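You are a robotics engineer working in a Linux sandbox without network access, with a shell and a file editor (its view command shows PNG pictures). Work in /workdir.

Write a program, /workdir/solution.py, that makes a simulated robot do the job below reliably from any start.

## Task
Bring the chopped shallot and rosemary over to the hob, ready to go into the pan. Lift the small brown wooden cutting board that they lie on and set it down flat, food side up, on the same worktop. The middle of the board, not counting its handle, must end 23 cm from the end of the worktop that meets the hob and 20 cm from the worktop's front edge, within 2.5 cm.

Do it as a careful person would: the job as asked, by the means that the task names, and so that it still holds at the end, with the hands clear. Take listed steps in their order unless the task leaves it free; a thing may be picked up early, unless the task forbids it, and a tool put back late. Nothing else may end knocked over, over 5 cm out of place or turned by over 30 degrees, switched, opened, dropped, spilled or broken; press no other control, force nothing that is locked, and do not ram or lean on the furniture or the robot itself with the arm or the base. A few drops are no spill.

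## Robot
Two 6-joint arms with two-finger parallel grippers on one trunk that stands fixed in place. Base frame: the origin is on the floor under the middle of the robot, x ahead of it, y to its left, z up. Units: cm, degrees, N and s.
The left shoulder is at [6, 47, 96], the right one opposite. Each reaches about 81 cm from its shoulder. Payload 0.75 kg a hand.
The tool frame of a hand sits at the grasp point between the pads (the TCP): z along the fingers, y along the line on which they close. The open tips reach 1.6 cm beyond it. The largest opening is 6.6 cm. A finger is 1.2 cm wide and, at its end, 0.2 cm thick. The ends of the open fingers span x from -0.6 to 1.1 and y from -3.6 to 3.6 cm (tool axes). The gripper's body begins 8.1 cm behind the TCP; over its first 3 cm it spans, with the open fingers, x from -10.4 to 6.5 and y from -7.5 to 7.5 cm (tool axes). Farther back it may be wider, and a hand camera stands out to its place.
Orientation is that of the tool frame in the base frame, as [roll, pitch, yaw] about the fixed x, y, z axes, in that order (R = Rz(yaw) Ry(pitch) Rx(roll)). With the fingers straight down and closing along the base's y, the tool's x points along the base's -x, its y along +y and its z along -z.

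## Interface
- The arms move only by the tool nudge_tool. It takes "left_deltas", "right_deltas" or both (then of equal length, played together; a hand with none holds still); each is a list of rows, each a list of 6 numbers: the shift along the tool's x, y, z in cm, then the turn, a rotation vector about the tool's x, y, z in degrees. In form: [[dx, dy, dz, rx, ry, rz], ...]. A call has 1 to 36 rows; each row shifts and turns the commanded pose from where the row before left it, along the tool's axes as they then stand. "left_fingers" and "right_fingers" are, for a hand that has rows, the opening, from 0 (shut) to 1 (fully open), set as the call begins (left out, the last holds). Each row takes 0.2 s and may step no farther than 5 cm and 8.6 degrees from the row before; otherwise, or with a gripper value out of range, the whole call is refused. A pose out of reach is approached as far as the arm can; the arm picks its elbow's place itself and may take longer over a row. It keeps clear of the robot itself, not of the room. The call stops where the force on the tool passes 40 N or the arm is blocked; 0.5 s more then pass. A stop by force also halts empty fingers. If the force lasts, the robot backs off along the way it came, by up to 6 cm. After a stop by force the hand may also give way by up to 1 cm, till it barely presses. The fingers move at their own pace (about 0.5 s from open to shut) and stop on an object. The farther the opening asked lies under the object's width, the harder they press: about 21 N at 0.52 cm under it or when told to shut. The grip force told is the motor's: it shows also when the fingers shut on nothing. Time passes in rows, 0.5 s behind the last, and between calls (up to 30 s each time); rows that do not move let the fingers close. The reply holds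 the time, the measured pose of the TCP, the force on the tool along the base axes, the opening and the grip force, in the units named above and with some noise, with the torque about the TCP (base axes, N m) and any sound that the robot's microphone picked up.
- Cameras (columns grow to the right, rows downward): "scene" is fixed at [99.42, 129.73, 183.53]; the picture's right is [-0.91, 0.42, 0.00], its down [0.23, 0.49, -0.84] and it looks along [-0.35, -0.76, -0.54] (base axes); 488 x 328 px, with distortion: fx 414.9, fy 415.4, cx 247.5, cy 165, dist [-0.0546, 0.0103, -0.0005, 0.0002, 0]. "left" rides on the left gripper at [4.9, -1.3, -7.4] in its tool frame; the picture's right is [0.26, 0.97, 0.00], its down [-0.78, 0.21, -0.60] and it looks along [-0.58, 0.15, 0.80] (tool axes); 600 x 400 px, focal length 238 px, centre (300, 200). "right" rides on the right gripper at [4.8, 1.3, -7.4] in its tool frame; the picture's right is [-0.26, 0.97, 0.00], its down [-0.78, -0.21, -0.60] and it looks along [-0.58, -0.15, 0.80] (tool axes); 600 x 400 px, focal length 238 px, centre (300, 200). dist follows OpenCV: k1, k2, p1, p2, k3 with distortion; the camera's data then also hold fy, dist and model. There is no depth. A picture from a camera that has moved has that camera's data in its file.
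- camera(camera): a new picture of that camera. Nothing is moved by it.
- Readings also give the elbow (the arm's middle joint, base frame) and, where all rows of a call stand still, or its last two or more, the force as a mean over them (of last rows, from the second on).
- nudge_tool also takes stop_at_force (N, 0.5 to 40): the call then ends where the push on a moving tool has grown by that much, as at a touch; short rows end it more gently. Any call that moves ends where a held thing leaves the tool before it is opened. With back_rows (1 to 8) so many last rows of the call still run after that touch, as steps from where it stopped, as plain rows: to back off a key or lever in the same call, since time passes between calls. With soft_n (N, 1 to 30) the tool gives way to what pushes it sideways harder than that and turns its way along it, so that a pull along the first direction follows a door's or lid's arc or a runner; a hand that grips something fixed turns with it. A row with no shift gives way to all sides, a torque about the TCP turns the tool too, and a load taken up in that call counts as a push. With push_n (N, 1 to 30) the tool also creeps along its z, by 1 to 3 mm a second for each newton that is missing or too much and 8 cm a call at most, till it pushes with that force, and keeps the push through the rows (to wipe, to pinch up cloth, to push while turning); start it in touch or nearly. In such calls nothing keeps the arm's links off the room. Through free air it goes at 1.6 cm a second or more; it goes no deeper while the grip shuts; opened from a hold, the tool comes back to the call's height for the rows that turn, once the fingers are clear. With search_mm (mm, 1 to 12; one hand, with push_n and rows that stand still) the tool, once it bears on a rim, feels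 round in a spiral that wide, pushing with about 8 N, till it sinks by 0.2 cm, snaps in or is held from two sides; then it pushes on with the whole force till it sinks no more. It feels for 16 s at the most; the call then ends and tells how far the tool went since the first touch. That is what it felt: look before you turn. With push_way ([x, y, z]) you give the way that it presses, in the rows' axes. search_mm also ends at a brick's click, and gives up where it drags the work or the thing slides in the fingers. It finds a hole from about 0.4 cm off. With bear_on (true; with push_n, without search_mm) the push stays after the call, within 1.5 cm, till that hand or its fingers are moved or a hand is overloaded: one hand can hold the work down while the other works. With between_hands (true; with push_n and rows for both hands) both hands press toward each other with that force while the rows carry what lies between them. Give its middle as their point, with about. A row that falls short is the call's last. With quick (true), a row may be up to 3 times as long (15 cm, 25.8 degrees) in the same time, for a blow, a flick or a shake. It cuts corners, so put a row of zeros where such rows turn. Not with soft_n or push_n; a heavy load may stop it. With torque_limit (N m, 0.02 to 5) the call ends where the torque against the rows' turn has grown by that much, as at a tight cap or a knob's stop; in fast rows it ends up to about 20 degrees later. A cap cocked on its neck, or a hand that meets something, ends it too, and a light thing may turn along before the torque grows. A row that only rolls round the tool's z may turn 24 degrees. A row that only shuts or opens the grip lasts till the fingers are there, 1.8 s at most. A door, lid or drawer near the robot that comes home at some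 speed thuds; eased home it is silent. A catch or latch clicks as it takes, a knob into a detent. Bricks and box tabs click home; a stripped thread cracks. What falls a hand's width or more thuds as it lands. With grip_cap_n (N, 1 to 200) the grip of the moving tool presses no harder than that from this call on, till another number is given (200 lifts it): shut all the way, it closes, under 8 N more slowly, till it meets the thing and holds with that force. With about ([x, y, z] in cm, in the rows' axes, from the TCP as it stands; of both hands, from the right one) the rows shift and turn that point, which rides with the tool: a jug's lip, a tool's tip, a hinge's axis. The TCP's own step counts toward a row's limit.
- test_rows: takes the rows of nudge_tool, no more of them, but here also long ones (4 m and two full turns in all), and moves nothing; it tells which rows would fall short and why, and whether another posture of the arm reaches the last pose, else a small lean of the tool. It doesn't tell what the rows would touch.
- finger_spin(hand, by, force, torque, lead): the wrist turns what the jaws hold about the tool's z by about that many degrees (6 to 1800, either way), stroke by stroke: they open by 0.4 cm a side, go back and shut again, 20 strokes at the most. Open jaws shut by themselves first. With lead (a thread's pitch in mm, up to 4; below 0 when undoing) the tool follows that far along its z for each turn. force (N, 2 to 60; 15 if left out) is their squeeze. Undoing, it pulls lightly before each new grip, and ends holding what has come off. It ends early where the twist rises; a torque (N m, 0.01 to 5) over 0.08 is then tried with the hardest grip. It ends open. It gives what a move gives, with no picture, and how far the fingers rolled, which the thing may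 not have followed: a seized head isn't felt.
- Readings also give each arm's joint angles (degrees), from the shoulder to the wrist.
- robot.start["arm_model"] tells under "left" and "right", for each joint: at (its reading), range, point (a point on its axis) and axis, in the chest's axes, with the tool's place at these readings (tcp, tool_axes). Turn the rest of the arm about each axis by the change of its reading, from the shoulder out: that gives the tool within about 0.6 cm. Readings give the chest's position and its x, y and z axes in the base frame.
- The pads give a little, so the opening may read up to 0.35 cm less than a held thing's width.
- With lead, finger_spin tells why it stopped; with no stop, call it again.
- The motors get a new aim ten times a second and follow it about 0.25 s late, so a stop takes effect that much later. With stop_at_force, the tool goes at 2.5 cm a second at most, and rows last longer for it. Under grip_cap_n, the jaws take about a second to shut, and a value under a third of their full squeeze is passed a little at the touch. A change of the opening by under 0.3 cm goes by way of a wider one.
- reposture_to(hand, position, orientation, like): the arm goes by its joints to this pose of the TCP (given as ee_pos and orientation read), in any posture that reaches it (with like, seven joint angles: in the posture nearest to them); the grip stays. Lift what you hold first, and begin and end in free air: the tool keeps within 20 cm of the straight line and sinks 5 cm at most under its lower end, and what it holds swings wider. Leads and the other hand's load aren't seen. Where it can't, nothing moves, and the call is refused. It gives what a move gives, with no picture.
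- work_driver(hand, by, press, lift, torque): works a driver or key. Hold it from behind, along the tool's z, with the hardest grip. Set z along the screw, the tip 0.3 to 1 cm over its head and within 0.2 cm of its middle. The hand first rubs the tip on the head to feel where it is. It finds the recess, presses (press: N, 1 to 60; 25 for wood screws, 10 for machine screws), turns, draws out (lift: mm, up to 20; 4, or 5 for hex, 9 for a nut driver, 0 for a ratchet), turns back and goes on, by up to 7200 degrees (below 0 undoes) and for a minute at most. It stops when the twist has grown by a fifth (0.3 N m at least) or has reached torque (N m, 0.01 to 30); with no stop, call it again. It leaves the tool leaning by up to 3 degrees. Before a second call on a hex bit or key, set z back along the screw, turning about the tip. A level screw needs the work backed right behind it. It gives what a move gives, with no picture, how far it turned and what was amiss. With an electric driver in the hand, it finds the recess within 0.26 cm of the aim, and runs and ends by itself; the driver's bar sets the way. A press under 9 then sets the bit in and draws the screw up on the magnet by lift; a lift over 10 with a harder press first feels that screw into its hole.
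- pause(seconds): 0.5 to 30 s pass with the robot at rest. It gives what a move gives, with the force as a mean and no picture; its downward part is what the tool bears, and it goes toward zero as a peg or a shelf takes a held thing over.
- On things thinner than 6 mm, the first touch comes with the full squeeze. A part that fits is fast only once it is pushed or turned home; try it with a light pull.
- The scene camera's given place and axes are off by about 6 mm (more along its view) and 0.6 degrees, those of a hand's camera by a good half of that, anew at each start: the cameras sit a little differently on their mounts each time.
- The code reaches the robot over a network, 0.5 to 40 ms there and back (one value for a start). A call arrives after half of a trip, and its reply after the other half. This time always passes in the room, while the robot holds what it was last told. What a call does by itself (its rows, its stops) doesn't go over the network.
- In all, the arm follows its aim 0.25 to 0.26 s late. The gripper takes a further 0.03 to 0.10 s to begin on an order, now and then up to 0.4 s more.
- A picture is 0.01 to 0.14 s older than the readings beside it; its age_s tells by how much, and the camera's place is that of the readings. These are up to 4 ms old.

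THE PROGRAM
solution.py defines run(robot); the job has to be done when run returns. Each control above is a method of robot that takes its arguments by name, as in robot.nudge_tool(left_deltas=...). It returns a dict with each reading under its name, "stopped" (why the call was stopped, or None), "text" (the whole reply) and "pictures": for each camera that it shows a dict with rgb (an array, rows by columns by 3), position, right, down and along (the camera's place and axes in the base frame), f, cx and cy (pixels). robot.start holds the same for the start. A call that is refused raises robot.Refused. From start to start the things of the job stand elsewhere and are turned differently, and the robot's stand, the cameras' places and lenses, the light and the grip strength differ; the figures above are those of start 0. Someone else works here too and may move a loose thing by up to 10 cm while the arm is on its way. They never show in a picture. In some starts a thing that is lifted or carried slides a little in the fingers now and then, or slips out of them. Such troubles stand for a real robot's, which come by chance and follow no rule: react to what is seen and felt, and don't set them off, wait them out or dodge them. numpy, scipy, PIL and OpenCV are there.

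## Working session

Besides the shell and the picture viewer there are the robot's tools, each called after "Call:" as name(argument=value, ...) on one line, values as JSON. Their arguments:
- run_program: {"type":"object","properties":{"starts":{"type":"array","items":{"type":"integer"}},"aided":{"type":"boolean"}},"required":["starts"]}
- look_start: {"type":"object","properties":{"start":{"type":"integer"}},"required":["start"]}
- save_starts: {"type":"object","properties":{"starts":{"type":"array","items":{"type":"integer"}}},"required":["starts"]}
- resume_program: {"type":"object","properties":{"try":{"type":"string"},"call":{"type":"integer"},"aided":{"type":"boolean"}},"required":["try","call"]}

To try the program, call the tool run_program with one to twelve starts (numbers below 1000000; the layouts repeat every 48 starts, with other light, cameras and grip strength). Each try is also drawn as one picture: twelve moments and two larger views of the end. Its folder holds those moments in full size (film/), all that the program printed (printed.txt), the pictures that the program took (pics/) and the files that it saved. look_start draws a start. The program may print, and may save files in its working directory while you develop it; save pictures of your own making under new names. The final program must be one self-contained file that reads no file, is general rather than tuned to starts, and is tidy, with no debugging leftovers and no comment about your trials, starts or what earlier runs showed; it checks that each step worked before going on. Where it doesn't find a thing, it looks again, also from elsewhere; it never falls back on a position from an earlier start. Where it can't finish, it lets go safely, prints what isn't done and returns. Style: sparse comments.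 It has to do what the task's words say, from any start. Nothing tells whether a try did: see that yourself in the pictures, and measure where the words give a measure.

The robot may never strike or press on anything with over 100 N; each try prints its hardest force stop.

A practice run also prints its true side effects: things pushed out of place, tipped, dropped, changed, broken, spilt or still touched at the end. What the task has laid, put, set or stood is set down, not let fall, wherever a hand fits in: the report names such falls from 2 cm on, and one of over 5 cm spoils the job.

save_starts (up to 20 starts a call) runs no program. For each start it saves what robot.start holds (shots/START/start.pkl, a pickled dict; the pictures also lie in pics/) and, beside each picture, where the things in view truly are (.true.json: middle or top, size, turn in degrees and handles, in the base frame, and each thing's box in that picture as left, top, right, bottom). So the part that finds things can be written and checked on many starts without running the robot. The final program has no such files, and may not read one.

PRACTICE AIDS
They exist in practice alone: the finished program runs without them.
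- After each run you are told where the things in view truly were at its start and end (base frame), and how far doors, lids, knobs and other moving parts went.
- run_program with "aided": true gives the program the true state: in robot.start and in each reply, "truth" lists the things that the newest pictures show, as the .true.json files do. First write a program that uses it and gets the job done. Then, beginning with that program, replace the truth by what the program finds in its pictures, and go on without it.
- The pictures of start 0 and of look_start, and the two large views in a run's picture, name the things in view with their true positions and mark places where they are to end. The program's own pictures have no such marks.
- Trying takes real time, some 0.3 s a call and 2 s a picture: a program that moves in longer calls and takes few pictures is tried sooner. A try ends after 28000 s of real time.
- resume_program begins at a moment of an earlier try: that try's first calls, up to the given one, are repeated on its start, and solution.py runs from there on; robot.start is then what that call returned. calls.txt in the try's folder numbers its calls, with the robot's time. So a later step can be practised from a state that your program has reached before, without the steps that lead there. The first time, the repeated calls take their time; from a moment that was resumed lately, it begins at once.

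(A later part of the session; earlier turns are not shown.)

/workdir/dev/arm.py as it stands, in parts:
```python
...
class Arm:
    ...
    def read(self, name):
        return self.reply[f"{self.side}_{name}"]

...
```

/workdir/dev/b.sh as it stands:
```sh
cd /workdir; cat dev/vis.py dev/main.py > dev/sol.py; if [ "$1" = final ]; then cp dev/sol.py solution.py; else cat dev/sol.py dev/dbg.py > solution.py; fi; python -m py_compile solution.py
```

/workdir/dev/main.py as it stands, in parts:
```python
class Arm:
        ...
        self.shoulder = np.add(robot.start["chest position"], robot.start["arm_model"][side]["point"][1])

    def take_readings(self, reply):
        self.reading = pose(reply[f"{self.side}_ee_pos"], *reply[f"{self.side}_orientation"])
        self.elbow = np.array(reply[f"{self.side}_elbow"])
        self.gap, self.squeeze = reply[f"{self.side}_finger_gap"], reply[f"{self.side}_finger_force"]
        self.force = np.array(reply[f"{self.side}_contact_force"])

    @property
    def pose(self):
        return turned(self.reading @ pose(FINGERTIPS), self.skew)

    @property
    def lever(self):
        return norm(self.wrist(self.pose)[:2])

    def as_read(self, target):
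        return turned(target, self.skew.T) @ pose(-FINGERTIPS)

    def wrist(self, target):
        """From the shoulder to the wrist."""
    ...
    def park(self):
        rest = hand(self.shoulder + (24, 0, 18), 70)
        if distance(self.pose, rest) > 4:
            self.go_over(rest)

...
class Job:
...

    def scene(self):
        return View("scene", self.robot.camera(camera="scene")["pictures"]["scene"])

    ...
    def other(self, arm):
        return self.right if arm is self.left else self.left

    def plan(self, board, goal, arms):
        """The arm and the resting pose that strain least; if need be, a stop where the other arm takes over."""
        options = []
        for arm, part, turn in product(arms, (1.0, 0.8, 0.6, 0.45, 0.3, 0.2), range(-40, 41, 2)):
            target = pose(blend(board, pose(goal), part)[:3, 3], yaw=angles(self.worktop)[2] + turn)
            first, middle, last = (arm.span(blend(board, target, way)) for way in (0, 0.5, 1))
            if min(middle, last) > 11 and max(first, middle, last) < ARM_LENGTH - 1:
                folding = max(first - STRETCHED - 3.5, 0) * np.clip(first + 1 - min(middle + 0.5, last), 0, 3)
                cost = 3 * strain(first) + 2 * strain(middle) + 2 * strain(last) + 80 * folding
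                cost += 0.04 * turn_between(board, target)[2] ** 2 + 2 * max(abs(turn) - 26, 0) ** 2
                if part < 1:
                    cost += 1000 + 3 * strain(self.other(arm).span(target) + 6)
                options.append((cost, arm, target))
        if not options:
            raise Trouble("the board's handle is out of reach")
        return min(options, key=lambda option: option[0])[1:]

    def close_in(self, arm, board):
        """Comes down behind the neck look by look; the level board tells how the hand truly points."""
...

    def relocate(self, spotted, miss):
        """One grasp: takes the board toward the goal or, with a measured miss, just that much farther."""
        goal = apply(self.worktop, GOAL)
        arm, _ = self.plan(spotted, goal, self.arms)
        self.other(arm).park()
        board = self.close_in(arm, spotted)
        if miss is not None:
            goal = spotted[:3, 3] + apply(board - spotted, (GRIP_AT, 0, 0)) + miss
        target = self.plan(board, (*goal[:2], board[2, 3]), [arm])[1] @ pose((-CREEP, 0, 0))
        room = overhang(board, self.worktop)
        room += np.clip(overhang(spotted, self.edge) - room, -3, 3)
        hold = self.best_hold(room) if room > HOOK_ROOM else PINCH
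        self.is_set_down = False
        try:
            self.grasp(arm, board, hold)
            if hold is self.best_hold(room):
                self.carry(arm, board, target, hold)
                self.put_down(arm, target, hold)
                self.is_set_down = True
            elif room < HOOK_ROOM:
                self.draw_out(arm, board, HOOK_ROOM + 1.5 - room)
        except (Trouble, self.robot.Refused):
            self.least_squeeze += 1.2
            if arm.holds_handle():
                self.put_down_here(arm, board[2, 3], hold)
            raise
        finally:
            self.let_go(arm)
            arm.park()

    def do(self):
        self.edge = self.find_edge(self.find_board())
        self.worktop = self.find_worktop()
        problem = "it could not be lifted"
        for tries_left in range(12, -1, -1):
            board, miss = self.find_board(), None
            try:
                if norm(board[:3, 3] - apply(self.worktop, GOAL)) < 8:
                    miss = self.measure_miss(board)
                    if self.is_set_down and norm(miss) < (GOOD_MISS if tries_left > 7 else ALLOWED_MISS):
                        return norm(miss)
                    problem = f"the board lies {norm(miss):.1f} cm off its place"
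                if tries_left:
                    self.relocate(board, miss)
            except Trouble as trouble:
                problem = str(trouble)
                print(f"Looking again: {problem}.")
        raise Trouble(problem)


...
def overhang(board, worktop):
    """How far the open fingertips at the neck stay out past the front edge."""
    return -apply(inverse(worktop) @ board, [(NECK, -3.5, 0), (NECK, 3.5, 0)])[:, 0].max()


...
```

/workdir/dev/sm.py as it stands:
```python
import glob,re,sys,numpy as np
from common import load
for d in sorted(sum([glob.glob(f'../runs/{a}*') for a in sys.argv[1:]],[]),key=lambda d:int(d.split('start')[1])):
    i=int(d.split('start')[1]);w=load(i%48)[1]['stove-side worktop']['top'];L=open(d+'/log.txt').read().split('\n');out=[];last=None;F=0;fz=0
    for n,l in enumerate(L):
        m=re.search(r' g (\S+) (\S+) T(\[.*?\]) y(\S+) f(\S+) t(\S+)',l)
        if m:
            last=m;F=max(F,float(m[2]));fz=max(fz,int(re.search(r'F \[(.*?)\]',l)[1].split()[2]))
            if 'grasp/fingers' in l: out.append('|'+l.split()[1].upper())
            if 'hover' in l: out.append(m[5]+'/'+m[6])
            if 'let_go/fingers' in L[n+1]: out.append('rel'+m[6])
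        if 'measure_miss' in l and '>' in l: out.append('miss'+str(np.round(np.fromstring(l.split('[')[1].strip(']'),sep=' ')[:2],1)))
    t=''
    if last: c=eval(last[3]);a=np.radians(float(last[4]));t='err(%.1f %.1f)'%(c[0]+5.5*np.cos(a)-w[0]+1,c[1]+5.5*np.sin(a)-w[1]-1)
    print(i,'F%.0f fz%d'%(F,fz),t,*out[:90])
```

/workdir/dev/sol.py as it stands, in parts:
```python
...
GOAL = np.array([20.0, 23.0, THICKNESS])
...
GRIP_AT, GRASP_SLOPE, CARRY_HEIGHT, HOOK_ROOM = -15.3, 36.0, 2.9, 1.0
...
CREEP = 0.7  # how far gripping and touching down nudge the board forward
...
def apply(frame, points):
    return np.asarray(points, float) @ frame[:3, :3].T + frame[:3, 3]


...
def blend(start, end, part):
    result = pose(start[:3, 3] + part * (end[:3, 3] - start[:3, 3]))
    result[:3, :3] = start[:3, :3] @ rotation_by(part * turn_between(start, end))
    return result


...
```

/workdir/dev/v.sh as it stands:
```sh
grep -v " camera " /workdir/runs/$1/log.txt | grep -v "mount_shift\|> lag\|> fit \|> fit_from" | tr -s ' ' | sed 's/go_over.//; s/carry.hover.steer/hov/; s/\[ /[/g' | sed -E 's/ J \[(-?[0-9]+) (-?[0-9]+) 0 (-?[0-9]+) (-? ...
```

```bash
cd /workdir/dev; python - <<'E'
s=open('main.py').read()
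old=s[s.index('    def relocate(self, spotted, miss):'):s.index('        room = overhang(board, self.worktop)\n        room +=')]
new='''    def correct_goal(self, spotted, board, miss):
        """Puts the goal where the measured miss says, counted from the neck as the hand has found it."""
        shift = (spotted[:3, 3] + apply(board - spotted, (GRIP_AT, 0, 0)) + miss - self.goal) * [1, 1, 0]
        if norm(shift) < 5:
            self.worktop = pose(shift) @ self.worktop

    def relocate(self, spotted, miss):
        """One grasp, which takes the board toward the goal."""
        arm, _ = self.plan(spotted, self.arms)
        self.other(arm).park()
        board = self.close_in(arm, spotted)
        if miss is not None:
            self.correct_goal(spotted, board, miss)
        target = self.plan(board, [arm])[1] @ pose((-CREEP, 0, 0))
'''
s=s.replace(old,new)
s=s.replace('''    def plan(self, board, goal, arms):''','''    def plan(self, board, arms):''')
s=s.replace('''        options = []
        for arm, part, turn''','''        goal, options = pose((*self.goal[:2], board[2, 3])), []
        for arm, part, turn''')
s=s.replace("blend(board, pose(goal), part)","blend(board, goal, part)")
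s=s.replace('''    def scene(self):''','''    @property
    def goal(self):
        return apply(self.worktop, GOAL)

    def scene(self):''')
s=s.replace("if norm(board[:3, 3] - apply(self.worktop, GOAL)) < 8:","if norm(board[:3, 3] - self.goal) < 8:")
s=s.replace("self.least_squeeze += 1.2","self.least_squeeze += 2.5")
open('main.py','w').write(s)
E
grep -n "goal" main.py; sh b.sh
```

```text
162:    def goal(self):
223:        """From the board's middle to the goal, measured in one picture of the board and both edges."""
239:        goal, options = pose((*self.goal[:2], board[2, 3])), []
241:            target = pose(blend(board, goal, part)[:3, 3], yaw=angles(self.worktop)[2] + turn)
353:    def correct_goal(self, spotted, board, miss):
354:        """Puts the goal where the measured miss says, counted from the neck as the hand has found it."""
355:        shift = (spotted[:3, 3] + apply(board - spotted, (GRIP_AT, 0, 0)) + miss - self.goal) * [1, 1, 0]
360:        """One grasp, which takes the board toward the goal."""
365:            self.correct_goal(spotted, board, miss)
395:                if norm(board[:3, 3] - self.goal) < 8:
```

Call:
run_program(starts=[48575,48148,48050,159,5,48330], aided=true)

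```text
start 48575: the program ran to its end; ended at 382 s after 249 calls; force stops 0; side effects: none; picture: runs/039_start48575/film.png
truly, at the start (base frame, cm): small cutting board middle [64.2, 17.1, 92.2], turned 0.0 degrees; stove-side worktop top [66.0, -18.0, 91.4], turned -90.0 degrees
truly, at the end (base frame, cm): small cutting board middle [59.4, -14.6, 92.2], turned -23.0 degrees; stove-side worktop top [66.0, -18.0, 91.4], turned -90.0 degrees; roast potato piece middle [50.5, -50.5, 93.4], turned -84.0 degrees; roast potato piece middle [52.2, -50.9, 93.6], turned -33.0 degrees; roast potato piece middle [49.4, -53.1, 93.5], turned -90.0 degrees; roast potato piece middle [54.7, -49.3, 93.6], turned -90.0 degrees; roast potato piece middle [51.7, -52.6, 93.4], turned -89.0 degrees; roast potato piece middle [53.6, -51.4, 93.2], turned -89.0 degrees; roast potato piece middle [56.2, -50.5, 94.2], turned -81.0 degrees; roast potato piece middle [57.4, -49.7, 93.3], turned -91.0 degrees; roast potato piece middle [51.0, -55.2, 93.2], turned -90.0 degrees; roast potato piece middle [55.8, -51.4, 93.2], turned -90.0 degrees; roast potato piece middle [53.5, -54.0, 93.6], turned -90.0 degrees; roast potato piece middle [53.1, -55.6, 93.5], turned -64.0 degrees; roast potato piece middle [57.3, -52.8, 93.4], turned -90.0 degrees; roast potato piece middle [56.4, -55.0, 95.2], turned -87.0 degrees
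truly, parts that move: baking top drawer slides from 0 (shut) to 420 (open) mm: 0 at the start, 0 to 0 on the way, 0 at the end; cutlery drawer slides from 0 (shut) to 420 (open) mm: 0 at the start, 0 to 0 on the way, 0 at the end
Looking again: the board sags in the fingers.
Looking again: the left arm was stopped (stopped in row 1 (left hand): the held thing left the tool; the commanded pose is now the measured one).
Looking again: the board sags in the fingers.
The board lies by the hob, 0.7 cm from the asked place.

start 48148: the program ran to its end; ended at 261 s after 166 calls; force stops 0; side effects: none; picture: runs/039_start48148/film.png
truly, at the start (base frame, cm): small cutting board middle [52.5, 6.2, 92.2], turned 0.0 degrees; stove-side worktop top [61.0, -18.0, 91.4], turned -90.0 degrees
truly, at the end (base frame, cm): small cutting board middle [53.6, -14.0, 92.2], turned -27.0 degrees; stove-side worktop top [61.0, -18.0, 91.4], turned -90.0 degrees; roast potato piece middle [45.5, -50.5, 93.4], turned -84.0 degrees; roast potato piece middle [47.2, -50.9, 93.6], turned -33.0 degrees; roast potato piece middle [49.7, -49.3, 93.6], turned -90.0 degrees; roast potato piece middle [44.4, -53.1, 93.5], turned -90.0 degrees; roast potato piece middle [46.7, -52.6, 93.4], turned -89.0 degrees; roast potato piece middle [48.6, -51.4, 93.2], turned -89.0 degrees; roast potato piece middle [51.2, -50.5, 94.2], turned -81.0 degrees; roast potato piece middle [52.4, -49.7, 93.3], turned -91.0 degrees; roast potato piece middle [50.8, -51.4, 93.2], turned -90.0 degrees; roast potato piece middle [46.0, -55.2, 93.2], turned -90.0 degrees; roast potato piece middle [48.5, -54.0, 93.6], turned -90.0 degrees; roast potato piece middle [48.1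, -55.6, 93.5], turned -64.0 degrees; roast potato piece middle [52.3, -52.8, 93.4], turned -90.0 degrees; roast potato piece middle [51.4, -55.0, 95.2], turned -87.0 degrees
truly, parts that move: cutlery drawer slides from 0 (shut) to 420 (open) mm: 0 at the start, 0 to 0 on the way, 0 at the end
Looking again: the left arm was stopped (stopped in row 4 (left hand): the held thing left the tool; the commanded pose is now the measured one).
Looking again: the left arm was stopped (stopped in row 8 (left hand): the held thing left the tool; the commanded pose is now the measured one).
Looking again: the left arm was stopped (stopped in row 8 (left hand): the held thing left the tool; the commanded pose is now the measured one).
Looking again: the board sags in the fingers.
The board lies by the hob, 1.4 cm from the asked place.

start 48050: the program ran to its end; ended at 62 s after 49 calls; force stops 0; side effects: none; picture: runs/039_start48050/film.png
truly, at the start (base frame, cm): small cutting board middle [42.3, 12.1, 92.2], turned 0.0 degrees; stove-side worktop top [51.0, -23.0, 91.4], turned -90.0 degrees; cutlery drawer middle [52.3, -19.2, 77.5], slid to 0.0 (shut 0.0, open 42.0); roast potato piece middle [39.7, -54.3, 93.6], turned -90.0 degrees; roast potato piece middle [35.5, -55.5, 93.4], turned -84.0 degrees; roast potato piece middle [37.2, -55.9, 93.6], turned -33.0 degrees; roast potato piece middle [41.2, -55.5, 94.2], turned -81.0 degrees; roast potato piece middle [38.6, -56.4, 93.2], turned -89.0 degrees; roast potato piece middle [34.4, -58.1, 93.5], turned -90.0 degrees; roast potato piece middle [36.7, -57.6, 93.4], turned -89.0 degrees; roast potato piece middle [45.3, -56.0, 93.5], turned -89.0 degrees; roast potato piece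 middle [47.2, -55.9, 93.9], turned -140.0 degrees; roast potato piece middle [42.3, -57.8, 93.4], turned -90.0 degrees
truly, at the end (base frame, cm): small cutting board middle [43.8, -18.6, 92.2], turned -29.0 degrees; stove-side worktop top [51.0, -23.0, 91.4], turned -90.0 degrees; roast potato piece middle [35.5, -55.5, 93.4], turned -84.0 degrees; roast potato piece middle [39.7, -54.3, 93.6], turned -90.0 degrees; nylon spatula middle [64.2, 48.1, 91.9], turned -76.0 degrees; roast potato piece middle [37.2, -55.9, 93.6], turned -33.0 degrees; roast potato piece middle [41.2, -55.5, 94.2], turned -81.0 degrees; roast potato piece middle [42.4, -54.7, 93.3], turned -91.0 degrees; roast potato piece middle [38.6, -56.4, 93.2], turned -89.0 degrees; roast potato piece middle [34.4, -58.1, 93.5], turned -90.0 degrees; roast potato piece middle [36.7, -57.6, 93.4], turned -89.0 degrees; roast potato piece middle [40.8, -56.4, 93.2], turned -90.0 degrees; roast potato piece middle [38.5, -59.0, 93.6], turned -90.0 degrees; roast potato piece middle [45.3, -56.0, 93.5], turned -89.0 degrees; roast potato piece middle [47.8, -54.6, 93.2], turned -90.0 degrees; roast potato piece middle [42.3, -57.8, 93.4], turned -90.0 degrees
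truly, parts that move: cutlery drawer slides from 0 (shut) to 420 (open) mm: 0 at the start, 0 to 0 on the way, 0 at the end
The board lies by the hob, 1.4 cm from the asked place.

start 159: the program ran to its end; ended at 115 s after 83 calls; force stops 0; side effects: none; picture: runs/039_start159/film.png
truly, at the start (base frame, cm): small cutting board middle [49.3, 6.5, 92.2], turned 0.0 degrees; stove-side worktop top [51.0, -33.0, 91.4], turned -90.0 degrees; cutlery drawer middle [52.3, -29.2, 77.5], slid to 0.0 (shut 0.0, open 42.0); roast potato piece middle [39.7, -64.3, 93.6], turned -90.0 degrees; roast potato piece middle [42.4, -64.7, 93.3], turned -91.0 degrees
truly, at the end (base frame, cm): small cutting board middle [45.2, -28.6, 92.2], turned -25.0 degrees; stove-side worktop top [51.0, -33.0, 91.4], turned -90.0 degrees; roast potato piece middle [35.5, -65.5, 93.4], turned -84.0 degrees; roast potato piece middle [39.7, -64.3, 93.6], turned -90.0 degrees; roast potato piece middle [37.2, -65.9, 93.6], turned -33.0 degrees; roast potato piece middle [41.2, -65.4, 94.2], turned -81.0 degrees; roast potato piece middle [42.4, -64.7, 93.3], turned -91.0 degrees; roast potato piece middle [38.6, -66.4, 93.2], turned -89.0 degrees; roast potato piece middle [34.4, -68.1, 93.5], turned -90.0 degrees; roast potato piece middle [36.7, -67.6, 93.4], turned -89.0 degrees; nylon spatula middle [64.2, 38.2, 91.9], turned -76.0 degrees; roast potato piece middle [45.3, -66.0, 93.5], turned -89.0 degrees; roast potato piece middle [47.8, -64.6, 93.2], turned -90.0 degrees; roast potato piece middle [38.5, -69.0, 93.6], turned -90.0 degrees; roast potato piece middle [42.4, -67.8, 93.4], turned -90.0 degrees; roast potato piece middle [47.2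, -65.9, 93.9], turned -140.0 degrees
truly, parts that move: cutlery drawer slides from 0 (shut) to 420 (open) mm: 0 at the start, 0 to 0 on the way, 0 at the end
The board lies by the hob, 0.6 cm from the asked place.

start 5: the program ran to its end; ended at 190 s after 129 calls; force stops 0; side effects: none; picture: runs/039_start5/film.png
truly, at the start (base frame, cm): small cutting board middle [43.2, 17.9, 92.2], turned 0.0 degrees; stove-side worktop top [66.0, -18.0, 91.4], turned -90.0 degrees
truly, at the end (base frame, cm): small cutting board middle [59.0, -15.2, 92.2], turned -29.0 degrees; stove-side worktop top [66.0, -18.0, 91.4], turned -90.0 degrees; roast potato piece middle [50.5, -50.5, 93.4], turned -84.0 degrees; roast potato piece middle [52.2, -50.9, 93.6], turned -33.0 degrees; roast potato piece middle [49.4, -53.1, 93.5], turned -90.0 degrees; roast potato piece middle [54.7, -49.3, 93.6], turned -90.0 degrees; roast potato piece middle [51.7, -52.6, 93.4], turned -89.0 degrees; roast potato piece middle [53.6, -51.4, 93.2], turned -89.0 degrees; roast potato piece middle [56.2, -50.4, 94.2], turned -81.0 degrees; roast potato piece middle [57.4, -49.7, 93.3], turned -91.0 degrees; roast potato piece middle [51.0, -55.2, 93.2], turned -90.0 degrees; roast potato piece middle [55.8, -51.4, 93.2], turned -90.0 degrees; roast potato piece middle [53.5, -54.0, 93.6], turned -90.0 degrees; roast potato piece middle [53.1, -55.6, 93.5], turned -64.0 degrees; roast potato piece middle [57.4, -52.8, 93.4], turned -90.0 degrees; roast potato piece middle [56.4, -55.0, 95.2], turned -87.0 degrees
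truly, parts that move: cutlery drawer slides from 0 (shut) to 420 (open) mm: 0 at the start, 0 to 0 on the way, 0 at the end
The board lies by the hob, 1.3 cm from the asked place.

start 48330: the program ran to its end; ended at 64 s after 44 calls; force stops 0; side effects: none; picture: runs/039_start48330/film.png
truly, at the start (base frame, cm): small cutting board middle [45.7, 33.0, 92.2], turned 0.0 degrees; stove-side worktop top [51.0, 7.0, 91.4], turned -90.0 degrees; roast potato piece middle [35.7, -40.8, 93.3], turned -90.0 degrees; roast potato piece middle [38.5, -40.0, 94.0], turned -97.0 degrees; roast potato piece middle [37.3, -40.1, 93.3], turned -89.0 degrees; roast potato piece middle [39.8, -41.0, 93.4], turned -90.0 degrees; roast potato piece middle [37.2, -36.1, 94.0], turned -48.0 degrees; roast potato piece middle [37.3, -37.8, 93.2], turned -90.0 degrees; roast potato piece middle [35.7, -35.9, 93.2], turned -90.0 degrees; roast potato piece middle [41.5, -42.5, 93.2], turned -89.0 degrees; roast potato piece middle [42.5, -41.3, 93.4], turned -108.0 degrees; roast potato piece middle [41.6, -39.5, 93.2], turned -90.0 degrees; roast potato piece middle [35.0, -33.8, 93.5], turned -90.0 degrees; roast potato piece middle [38.8, -36.1, 93.4], turned -91.0 degrees; roast potato piece middle [37.4, -34.5, 93.5], turned -90.0 degrees; roast potato piece middle [40.6, -37.3, 93.3], turned -90.0 degrees
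truly, at the end (base frame, cm): small cutting board middle [45.3, 8.4, 92.2], turned 0.0 degrees; stove-side worktop top [51.0, 7.0, 91.4], turned -90.0 degrees; roast potato piece middle [35.5, -25.5, 93.4], turned -84.0 degrees; roast potato piece middle [34.4, -28.1, 93.5], turned -90.0 degrees; roast potato piece middle [37.2, -25.9, 93.6], turned -33.0 degrees; roast potato piece middle [36.7, -27.6, 93.4], turned -89.0 degrees; roast potato piece middle [39.7, -24.3, 93.6], turned -90.0 degrees; roast potato piece middle [38.6, -26.4, 93.2], turned -89.0 degrees; roast potato piece middle [36.0, -30.2, 93.2], turned -90.0 degrees; roast potato piece middle [41.2, -25.4, 94.2], turned -81.0 degrees; roast potato piece middle [38.5, -29.0, 93.6], turned -90.0 degrees; roast potato piece middle [38.1, -30.6, 93.5], turned -64.0 degrees; roast potato piece middle [35.0, -33.8, 93.5], turned -90.0 degrees; roast potato piece middle [40.8, -26.4, 93.2], turned -90.0 degrees; roast potato piece middle [41.4, -30.0, 95.2], turned -87.0 degrees; roast potato piece middle [42.4, -24.7, 93.3], turned -91.0 degrees
truly, parts that move: cutlery drawer slides from 0 (shut) to 420 (open) mm: 0 at the start, 0 to 0 on the way, 0 at the end
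The board lies by the hob, 1.5 cm from the asked place.
```

```bash
cd /workdir/dev; python sm.py 039; sh v.sh 039_start48148 | grep -E "hov|carry|grasp/fingers|error" | cut -c1-140 | head -30
```

```text
5 F20 fz12 err(-1.2 -0.9) |L rel0.0 |L 3.2/4.1 4.6/4.9 4.3/4.5 4.1/4.6 3.1/4.8 rel1.6 miss[-0.5 -2.1] |L rel0.0 |R 2.4/6.9 4.7/6.3 3.7/4.3 3.8/5.1 3.5/4.1 rel2.7 miss[0.9 0.9]
159 F26 fz16 err(0.2 1.1) |L 2.9/3.5 3.9/5.1 1.9/2.9 2.2/2.8 2.1/2.8 3.4/4.3 3.2/3.8 rel0.0 miss[ 1.9 -2.1] |R 3.5/3.9 4.1/4.4 rel0.0 miss[-0.1 -0.6]
48050 F34 fz11 err(-1.4 0.7) |L 1.9/2.7 2.6/3.1 1.9/2.5 1.8/2.7 1.7/2.4 rel0.0 miss[ 1.3 -0.7]
48148 F30 fz12 err(-1.5 0.5) |L 0.0/0.0 |L 2.0/2.5 0.0/0.0 |L 2.2/2.6 0.0/0.0 |L 0.0/2.6 0.9/1.8 rel0.0 |L rel0.0 |R 2.6/7.3 3.6/8.0 4.0/5.4 3.9/4.2 rel2.6 miss[ 1.3 -0.6]
48330 F34 fz17 err(0.8 0.4) |L 2.3/3.7 2.9/4.5 2.5/3.0 2.0/3.1 rel0.0 miss[-1.  -1.2]
48575 F26 fz15 err(-0.5 0.3) |L 0.0/4.2 rel0.0 |L 0.0/0.0 |L rel0.0 |L 3.6/5.7 4.0/5.8 3.9/4.1 4.2/4.9 3.8/4.0 3.7/4.6 rel2.1 miss[ 1.8 -1.8] |L rel0.0 |R 2.2/7.1 4.1/5.5 4.1/4.8 2.9/3.8 0.2/5.9 1.2/4.8 rel2.2 miss[-0.5 -0.9] |R rel0.1 |R 2.5/4.2 3.6/3.9 3.5/4.1 rel1.8 miss[ 0.3 -0.6]
23 l grasp/fingers [43.6 6.4 91.2][-3. 36.5 -0.6] F [-4 -2 10] g 4.38 29.4 T[53.5, 5.6, 92.3] y0.0 f0.0 t0.0 J63,28,92,-65,52,105
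25 l carry/steer [43.5 6.4 94. ][-3.3 24. -0.2] F [9 -16 -5] g 4.51 0.0 T[53.2, 5.3, 92.2] y0.0 f0.0 t0.0 J66,28,95,-81,58,118
26 l hov [43.4 6.5 94.4][-3.5 22.5 0.2] F [-3 5 -1] g 0.01 20.1 T[53.2, 5.3, 92.2] y0.0 f0.0 t0.0 J66,28,96,-82,59,120
47 l grasp/fingers [44.4 5.7 91.2][-3.3 36.3 -0.9] F [-5 2 10] g 4.39 28.6 T[54.2, 4.8, 92.2] y0.0 f0.0 t0.0 J62,30,89,-65,52,104
49 l carry/steer [44.4 6.1 93.2][-2.6 25.1 0.3] F [9 -15 -8] g 4.39 29.1 T[53.9, 4.8, 93.6] y-1.0 f0.0 t2.6 J65,29,93,-79,57,116
50 l hov [43.6 6.1 93.7][-2.2 16.4 0.7] F [2 -2 1] g 4.39 28.7 T[53.0, 4.6, 94.5] y-1.0 f2.0 t2.5 J67,31,96,-89,63,126
 > error [-0.59 -0.86 -2.11]
52 l hov [44.2 0.8 96.1][-1.8 13.5 -7.4] F [1 0 1] g 0.0 22.9 T[53.3, 1.3, 92.2] y-4.0 f0.0 t0.0 J68,33,89,-94,58,121
69 l grasp/fingers [43.9 2.8 91.2][-1.6 37.5 -3.1] F [-5 -1 10] g 4.36 28.8 T[53.7, 1.3, 92.2] y-4.0 f0.0 t0.0 J64,33,83,-61,52,97
71 l carry/steer [44.6 3.1 93.6][-1.9 24.7 -2.4] F [8 -12 -4] g 4.39 29.1 T[54.0, 1.2, 93.7] y-4.0 f0.0 t3.0 J66,32,87,-78,56,112
72 l hov [43.8 2.4 93.8][-2.2 16.6 -2.5] F [2 -2 0] g 4.38 29.1 T[53.1, 0.5, 94.7] y-4.0 f2.2 t2.6 J68,35,89,-89,61,122
 > error [-0.32 -1.03 -0.46]
74 l hov [44.1 -1.9 95.7][-1.6 13.7 -10.8] F [-1 4 1] g 0.0 20.4 T[53.3, -3.5, 92.2] y-9.0 f0.0 t0.0 J68,36,84,-94,55,119
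90 l grasp/fingers [44.2 -1.4 92. ][-2. 37.4 -8.8] F [-7 9 8] g 4.36 29.0 T[53.8, -3.8, 92.2] y-9.0 f0.0 t0.0 J65,37,74,-58,51,89
92 l carry/steer [44.7 -1.4 93.8][-3.1 25.1 -7.9] F [8 -15 -6] g 4.38 28.6 T[54.0, -4.0, 93.4] y-8.0 f0.0 t2.3 J67,37,79,-77,53,107
93 l hov [44.2 -1.3 94.1][-2.1 15.7 -7.8] F [4 -2 2] g 4.4 28.9 T[53.3, -4.1, 93.5] y-9.0 f0.0 t2.6 J69,38,83,-91,57,119
 > error [1.24 3.89 0.1 ]
95 l hov [43.9 -1.6 93.8][-1.2 12.6 -8.3] F [3 -2 0] g 4.4 28.9 T[53.0, -4.6, 93.6] y-10.0 f0.9 t1.8 J69,39,84,-95,59,122
 > error [-0.44 1.33 0.16]
119 l grasp/fingers [44.3 -2.3 91.3][-2.1 37.4 -11.5] F [-3 -3 8] g 4.39 29.0 T[53.9, -5.1, 92.3] y-11.0 f0.0 t0.0 J64,38,74,-58,48,88
142 r grasp/fingers [37.4 -3.6 90. ][-2.3 33.8 -11.6] F [-2 6 7] g 4.16 29.5 T[46.2, -4.8, 92.2] y-11.0 f0.0 t0.0 J73,36,81,-61,71,109
144 r carry/steer [37.9 -2.7 93.3][-1.2 29.3 -11.7] F [-2 -11 -10] g 4.16 29.1 T[46.6, -4.2, 95.4] y-12.0 f3.0 t3.3 J74,36,78,-64,75,108
145 r hov [37.6 -3.5 94.2][-4.5 23.3 -12.6] F [3 8 -4] g 4.16 28.4 T[46.0, -4.7, 97.2] y-12.0 f2.6 t7.3 J75,36,80,-70,78,109
 > error [0. 0. 0.]
147 r hov [41. -6.4 94.9][-2.5 22.6 -18.9] F [-4 -12 -7] g 4.16 28.7 T[49.2, -8.8, 98.0] y-19.0 f3.6 t8.0 J71,36,78,-70,80,110
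 > error [-3.6 -4.75 -1.7 ]
149 r hov [41.4 -5.8 94.4][-1.7 26.7 -18. ] F [-5 -12 -8] g 4.16 28.3 T[49.8, -8.2, 96.9] y-18.0 f4.0 t5.4 J70,36,76,-66,78,108
 > error [-0.84 -0.69 -0.34]
151 r hov [45.1 -9.7 94.1][-1.6 28.4 -25. ] F [-3 -6 -12] g 4.16 29.2 T[53.2, -13.3, 96.3] y-25.0 f3.9 t4.2 J64,37,76,-64,79,108
 > error [-1.13 -0.79 1.16]
```

```bash
cd /workdir/dev; grep -n "^PINCH" vis.py; python - <<'E'
import glob,re,numpy as np
for d in sorted(glob.glob('../runs/03[3-9]*/log.txt')):
    cur=None;out=[]
    for l in open(d):
        if 'grasp/fingers' in l:
            g=float(re.search(r' g (\S+)',l)[1]);cur=[];out.append(['P',cur,g])
        if '> error' in l and cur is not None: cur.append(round(float(np.fromstring(l.split('[')[1].strip(']\n'),sep=' ')[1]),1))
        if 'carry/steer' in l:
            f=float(re.search(r' f(\S+) t',l)[1]);out[-1][0]='H' if f>0.3 else 'P'
    H=[o[1] for o in out if o[0]=='H']
    if H: print(d[8:-8],H)
E
```

```text
40:PINCH, HOOK = Hold(13.5, -0.1), Hold(25.0, -1.3)
033_start5 [[-2.3, -0.9, -0.2, 0.2]]
034_start158 [[-4.3, -1.4, 0.4, 0.5, -0.7, -0.6], [-5.2, -0.4, 0.2, 0.3], [-3.6, 0.0, 0.3, 0.3]]
035_start158 [[-4.0, -0.7, 0.6, -0.7, -0.7, -1.4]]
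038_start48575 [[-6.7, -2.5, -0.0, 1.1, 0.2, -0.6, 0.3], [0.1, 0.1], [-0.5, 0.4]]
039_start48148 [[0.0, -4.8, -0.7, -0.8]]
039_start48575 [[-2.1, -0.1, 0.7, -0.1, -0.3, -0.2], [-2.5, -0.1, 0.9, -0.1, 7.3, 3.7]]
039_start5 [[-0.6, -0.3, 1.0, -0.1, 0.1]]
```

```bash
cd /workdir/dev; sed -i 's/Hold(25.0, -1.3)/Hold(27.0, -1.3)/' vis.py; sh b.sh
```

```text
(no output)
```

Call:
run_program(starts=[48575,149,5], aided=true)

```text
start 48575: the program ran to its end; ended at 261 s after 172 calls; force stops 0; side effects: none; picture: runs/040_start48575/film.png
truly, at the start (base frame, cm): small cutting board middle [64.2, 17.1, 92.2], turned 0.0 degrees; stove-side worktop top [66.0, -18.0, 91.4], turned -90.0 degrees
truly, at the end (base frame, cm): small cutting board middle [58.7, -12.7, 92.2], turned -30.0 degrees; stove-side worktop top [66.0, -18.0, 91.4], turned -90.0 degrees; roast potato piece middle [50.5, -50.5, 93.4], turned -84.0 degrees; roast potato piece middle [52.2, -50.9, 93.6], turned -33.0 degrees; roast potato piece middle [49.4, -53.1, 93.5], turned -90.0 degrees; roast potato piece middle [54.7, -49.3, 93.6], turned -90.0 degrees; roast potato piece middle [51.7, -52.6, 93.4], turned -89.0 degrees; roast potato piece middle [53.6, -51.4, 93.2], turned -89.0 degrees; roast potato piece middle [56.2, -50.5, 94.2], turned -81.0 degrees; roast potato piece middle [57.4, -49.7, 93.3], turned -91.0 degrees; roast potato piece middle [51.0, -55.2, 93.2], turned -90.0 degrees; roast potato piece middle [55.8, -51.4, 93.2], turned -90.0 degrees; roast potato piece middle [53.5, -54.0, 93.6], turned -90.0 degrees; roast potato piece middle [53.1, -55.6, 93.5], turned -64.0 degrees
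truly, parts that move: baking top drawer slides from 0 (shut) to 420 (open) mm: 0 at the start, 0 to 0 on the way, 0 at the end; cutlery drawer slides from 0 (shut) to 420 (open) mm: 0 at the start, 0 to 0 on the way, 0 at the end
Looking again: the board sags in the fingers.
Looking again: the board sags in the fingers.
Looking again: the left arm was stopped (stopped in row 1 (left hand): the held thing left the tool; the commanded pose is now the measured one).
Looking again: the left arm was stopped (stopped in row 14 (left hand): the held thing left the tool; the commanded pose is now the measured one).
The board lies by the hob, 2.1 cm from the asked place.

start 149: the program ran to its end; ended at 93 s after 67 calls; force stops 0; side effects: none; picture: runs/040_start149/film.png
truly, at the start (base frame, cm): small cutting board middle [43.2, 17.9, 92.2], turned 0.0 degrees; stove-side worktop top [66.0, -18.0, 91.4], turned -90.0 degrees
truly, at the end (base frame, cm): small cutting board middle [61.3, -13.1, 92.2], turned -34.0 degrees; stove-side worktop top [66.0, -18.0, 91.4], turned -90.0 degrees; roast potato piece middle [50.5, -50.5, 93.4], turned -84.0 degrees; roast potato piece middle [52.2, -50.9, 93.6], turned -33.0 degrees; roast potato piece middle [49.4, -53.1, 93.5], turned -90.0 degrees; roast potato piece middle [54.7, -49.3, 93.6], turned -90.0 degrees; roast potato piece middle [51.7, -52.6, 93.4], turned -89.0 degrees; roast potato piece middle [53.6, -51.4, 93.2], turned -89.0 degrees; roast potato piece middle [56.2, -50.5, 94.2], turned -81.0 degrees; roast potato piece middle [57.4, -49.7, 93.3], turned -91.0 degrees; roast potato piece middle [51.0, -55.2, 93.2], turned -90.0 degrees; roast potato piece middle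 [55.8, -51.4, 93.2], turned -90.0 degrees; roast potato piece middle [53.5, -54.0, 93.6], turned -90.0 degrees; roast potato piece middle [53.1, -55.6, 93.5], turned -64.0 degrees; roast potato piece middle [57.3, -52.8, 93.4], turned -90.0 degrees; roast potato piece middle [56.4, -55.0, 95.2], turned -87.0 degrees
truly, parts that move: cutlery drawer slides from 0 (shut) to 420 (open) mm: 0 at the start, 0 to 0 on the way, 0 at the end
The board lies by the hob, 1.5 cm from the asked place.

start 5: the program ran to its end; ended at 183 s after 122 calls; force stops 0; side effects: none; picture: runs/040_start5/film.png
truly, at the start (base frame, cm): small cutting board middle [43.2, 17.9, 92.2], turned 0.0 degrees; stove-side worktop top [66.0, -18.0, 91.4], turned -90.0 degrees
truly, at the end (base frame, cm): small cutting board middle [59.1, -14.8, 92.2], turned -32.0 degrees; stove-side worktop top [66.0, -18.0, 91.4], turned -90.0 degrees; roast potato piece middle [50.5, -50.5, 93.4], turned -84.0 degrees; roast potato piece middle [52.2, -50.9, 93.6], turned -33.0 degrees; roast potato piece middle [49.4, -53.1, 93.5], turned -90.0 degrees; roast potato piece middle [54.7, -49.3, 93.6], turned -90.0 degrees; roast potato piece middle [51.7, -52.6, 93.4], turned -89.0 degrees; roast potato piece middle [53.6, -51.4, 93.2], turned -89.0 degrees; roast potato piece middle [56.2, -50.4, 94.2], turned -81.0 degrees; roast potato piece middle [57.4, -49.7, 93.3], turned -91.0 degrees; roast potato piece middle [51.0, -55.2, 93.2], turned -90.0 degrees; roast potato piece middle [55.8, -51.4, 93.2], turned -90.0 degrees; roast potato piece middle [53.5, -54.0, 93.6], turned -90.0 degrees; roast potato piece middle [53.1, -55.6, 93.5], turned -64.0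 degrees; roast potato piece middle [57.4, -52.8, 93.4], turned -90.0 degrees; roast potato piece middle [56.4, -55.0, 95.2], turned -87.0 degrees
truly, parts that move: cutlery drawer slides from 0 (shut) to 420 (open) mm: 0 at the start, 0 to 0 on the way, 0 at the end
The board lies by the hob, 1.3 cm from the asked place.
```

```bash
cd /workdir/dev; python sm.py 040
```

```text
5 F20 fz11 err(-1.2 -0.7) |L rel0.0 |L 2.0/4.6 4.2/4.6 4.5/4.8 4.2/4.6 3.7/4.7 3.0/4.5 rel1.6 miss[-0.4 -2.2] |L rel0.0 |R 3.8/5.5 4.2/4.6 3.7/3.9 rel2.2 miss[1.2 0.6]
149 F20 fz12 err(0.9 0.8) |L rel0.0 |L 1.8/4.6 3.9/4.6 4.4/4.9 3.9/4.7 3.6/4.4 1.5/4.8 rel0.6 miss[-1.1 -1. ]
48575 F26 fz13 err(-1.5 1.6) |L 0.0/4.4 rel0.0 |L 0.0/4.1 rel0.0 |L |L |L rel0.0 |L 2.5/8.5 3.7/7.1 3.7/4.9 3.9/4.2 4.2/4.3 4.0/4.2 3.8/4.6 rel2.1 miss[ 1.3 -1.6]
```

```bash
cd /workdir/dev; sh v.sh 040_start149 | grep -E "hov|carry|grasp/fingers|error|put_down" | cut -c1-135 | tail -17; echo; sh v.sh 040_start48575 | grep -E "hov|carry|grasp/fingers|error|draw" | cut -c1-135 | sed -n '9,26p'
```

```text
 > error [0.33 0.75 2.52]
44 l hov [39.8 9.2 95.2][2. 21.4 -16.8] F [-8 12 -3] g 4.36 20.1 T[50.4, 9.4, 96.9] y-11.0 f4.4 t4.9 J65,14,118,-101,45,126
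 > error [-0.02 -0.16 0.41]
46 l hov [43.5 3.2 94.8][4.9 22.5 -23.6] F [-9 15 -3] g 4.36 20.2 T[54.0, 1.9, 96.5] y-19.0 f3.9 t4.7 J62,22,104,-102,36,116
 > error [0.24 -0.32 0.14]
48 l hov [47.6 -2.7 94.6][4.3 23.2 -29.8] F [-12 17 -3] g 4.36 20.1 T[57.9, -5.0, 96.2] y-25.0 f3.6 t4.4 J58,32,88,-96,26,105
 > error [0.05 -0.71 0.11]
50 l hov [51.7 -9.1 94.7][5. 24.3 -36.9] F [-12 17 -2] g 4.36 20.0 T[61.5, -13.1, 95.4] y-34.0 f1.5 t4.8 J56,44,64,-66,19,68
 > error [0.9 0.92 -0.91]
52 l put_down/steer [51.8 -9.1 94.5][5.2 24.2 -36.9] F [-9 15 3] g 4.37 20.5 T[61.5, -13.1, 94.5] y-34.0 f0.0 t4.6 J56,44,63,-66,19,68
53 l put_down/steer [52. -9.1 94.9][3.9 26.7 -36.5] F [-12 20 2] g 4.4 19.9 T[61.7, -13.1, 94.8] y-34.0 f0.0 t5.0 J56,45,60,-53,22,56
54 l put_down/steer [51.9 -9. 93.7][3.6 31. -36. ] F [-13 22 -1] g 4.39 19.6 T[61.5, -13.2, 93.9] y-33.0 f0.0 t3.3 J56,47,56,-42,26,46
55 l put_down/steer [51.7 -8.9 92.1][4.5 32.1 -35.5] F [2 -4 4] g 4.38 20.2 T[61.3, -13.1, 92.9] y-33.0 f0.0 t1.2 J56,48,57,-43,26,46
56 l put_down/touch_down [51.7 -8.9 91.7][4.6 32. -35.6] F [3 -4 3] g 4.38 20.5 T[61.3, -13.1, 92.6] y-34.0 f0.0 t0.7 J56,48,58,-44,25,
57 l put_down/touch_down [51.7 -8.9 91.7][4.5 31.6 -35.6] F [2 -6 5] g 4.38 19.6 T[61.3, -13.1, 92.6] y-33.0 f0.0 t0.7 J56,48,58,-45,24
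58 l put_down/touch_down [51.7 -9. 91.7][4.3 31.3 -35.8] F [-5 6 7] g 4.38 20.5 T[61.3, -13.1, 92.6] y-34.0 f0.0 t0.6 J56,48,58,-46,24,
59 l put_down/touch_down [51.7 -9. 91.7][4.4 31.3 -35.8] F [-5 8 8] g 4.38 20.3 T[61.3, -13.1, 92.6] y-34.0 f0.0 t0.6 J56,48,58,-46,24,

76 l grasp/fingers [55.3 15.9 91.6][3.9 34.2 0.9] F [-7 1 9] g 4.41 25.0 T[65.0, 15.7, 92.2] y0.0 f0.0 t0.0 J45,27,94,-73,38,94
77 l draw_out/steer [55.6 15.5 94.4][1.3 33.2 -0.8] F [-1 0 -8] g 0.0 17.9 T[65.2, 15.6, 92.2] y0.0 f0.0 t0.0 J44,25,92,-70,38,92
78 l draw_out/steer [55.7 15.5 94.5][1.2 32.9 -0.9] F [-1 1 0] g 0.0 17.7 T[65.2, 15.6, 92.2] y0.0 f0.0 t0.0 J44,25,92,-70,38,92
98 l grasp/fingers [56.2 15.6 91.6][3.6 33.4 1. ] F [-6 2 9] g 4.4 24.9 T[65.9, 15.4, 92.2] y0.0 f0.0 t0.0 J44,29,92,-73,38,95
99 l draw_out/steer [56.3 15.5 93.3][2.5 34.3 0.7] F [2 0 -13] g 4.4 24.7 T[66.0, 15.3, 93.4] y1.0 f0.0 t2.3 J44,27,90,-68,39,90
100 l draw_out/steer [52.2 15.9 93.3][2.3 34.3 1.1] F [-10 9 0] g 0.0 19.8 T[64.3, 14.7, 92.2] y3.0 f0.0 t0.0 J48,22,98,-72,41,96
119 l grasp/fingers [55.1 14.4 91.6][3.7 33.9 3.4] F [-4 2 9] g 4.35 25.5 T[64.8, 14.6, 92.2] y3.0 f0.0 t0.0 J47,30,90,-70,43,94
120 l draw_out/steer [55.2 14.3 93.1][2.5 34.2 3. ] F [2 0 -14] g 4.37 25.2 T[64.9, 14.5, 93.3] y3.0 f0.0 t2.1 J47,28,88,-68,43,92
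121 l draw_out/steer [50.5 14.8 92. ][3.9 35.4 4.2] F [15 -15 -8] g 4.38 25.0 T[60.2, 15.1, 92.5] y3.0 f0.0 t0.4 J51,24,97,-70,45,98
122 l draw_out/steer [46.5 14.7 92.5][4. 34.9 4.4] F [14 -14 -9] g 4.38 25.0 T[56.2, 15.0, 92.8] y3.0 f0.0 t1.0 J55,20,104,-71,49,102
123 l draw_out/steer [42. 14.5 92.5][3.9 34.5 3.8] F [11 -14 -9] g 4.38 25.2 T[51.7, 14.8, 92.8] y3.0 f0.0 t1.1 J61,16,109,-71,52,107
124 l draw_out/steer [42. 14.6 91.8][4.6 34. 4.2] F [-4 0 10] g 4.38 25.1 T[51.6, 14.8, 92.2] y3.0 f0.0 t0.0 J61,18,110,-73,52,109
143 l grasp/fingers [42.8 14.1 90.1][2.5 34.3 4. ] F [-6 7 6] g 4.26 24.8 T[52.1, 14.0, 92.2] y0.0 f0.0 t0.0 J60,20,109,-74,51,113
145 l carry/steer [42.2 14.4 92.5][3.2 30.8 3.6] F [11 -16 -14] g 4.26 24.7 T[51.4, 14.0, 95.2] y-1.0 f1.7 t4.2 J62,18,110,-77,53,114
146 l hov [42.3 14.4 94.3][3.7 26. 3.6] F [11 -17 -13] g 4.26 25.0 T[51.2, 14.0, 97.8] y-1.0 f2.5 t8.5 J63,17,111,-81,57,116
 > error [0.72 -7.79 -3.46]
148 l hov [42.4 14. 94.7][2.5 29.2 5.1] F [-2 4 -14] g 4.26 24.6 T[51.5, 14.0, 97.6] y1.0 f3.7 t7.1 J63,17,108,-75,57,112
 > error [0.04 -3.78 -0.43]
```

```bash
cd /workdir/dev; sed -i 's/Hold(27.0, -1.3)/Hold(26.0, -1.3)/' vis.py; sed -i 's/range(12, -1, -1)/range(16, -1, -1)/; s/tries_left > 7/tries_left > 5/' main.py; sh b.sh final; grep -n "tries_left\|_log" ../solution.py
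```

```text
778:        for tries_left in range(16, -1, -1):
783:                    if self.is_set_down and norm(miss) < (GOOD_MISS if tries_left > 5 else ALLOWED_MISS):
786:                if tries_left:
```

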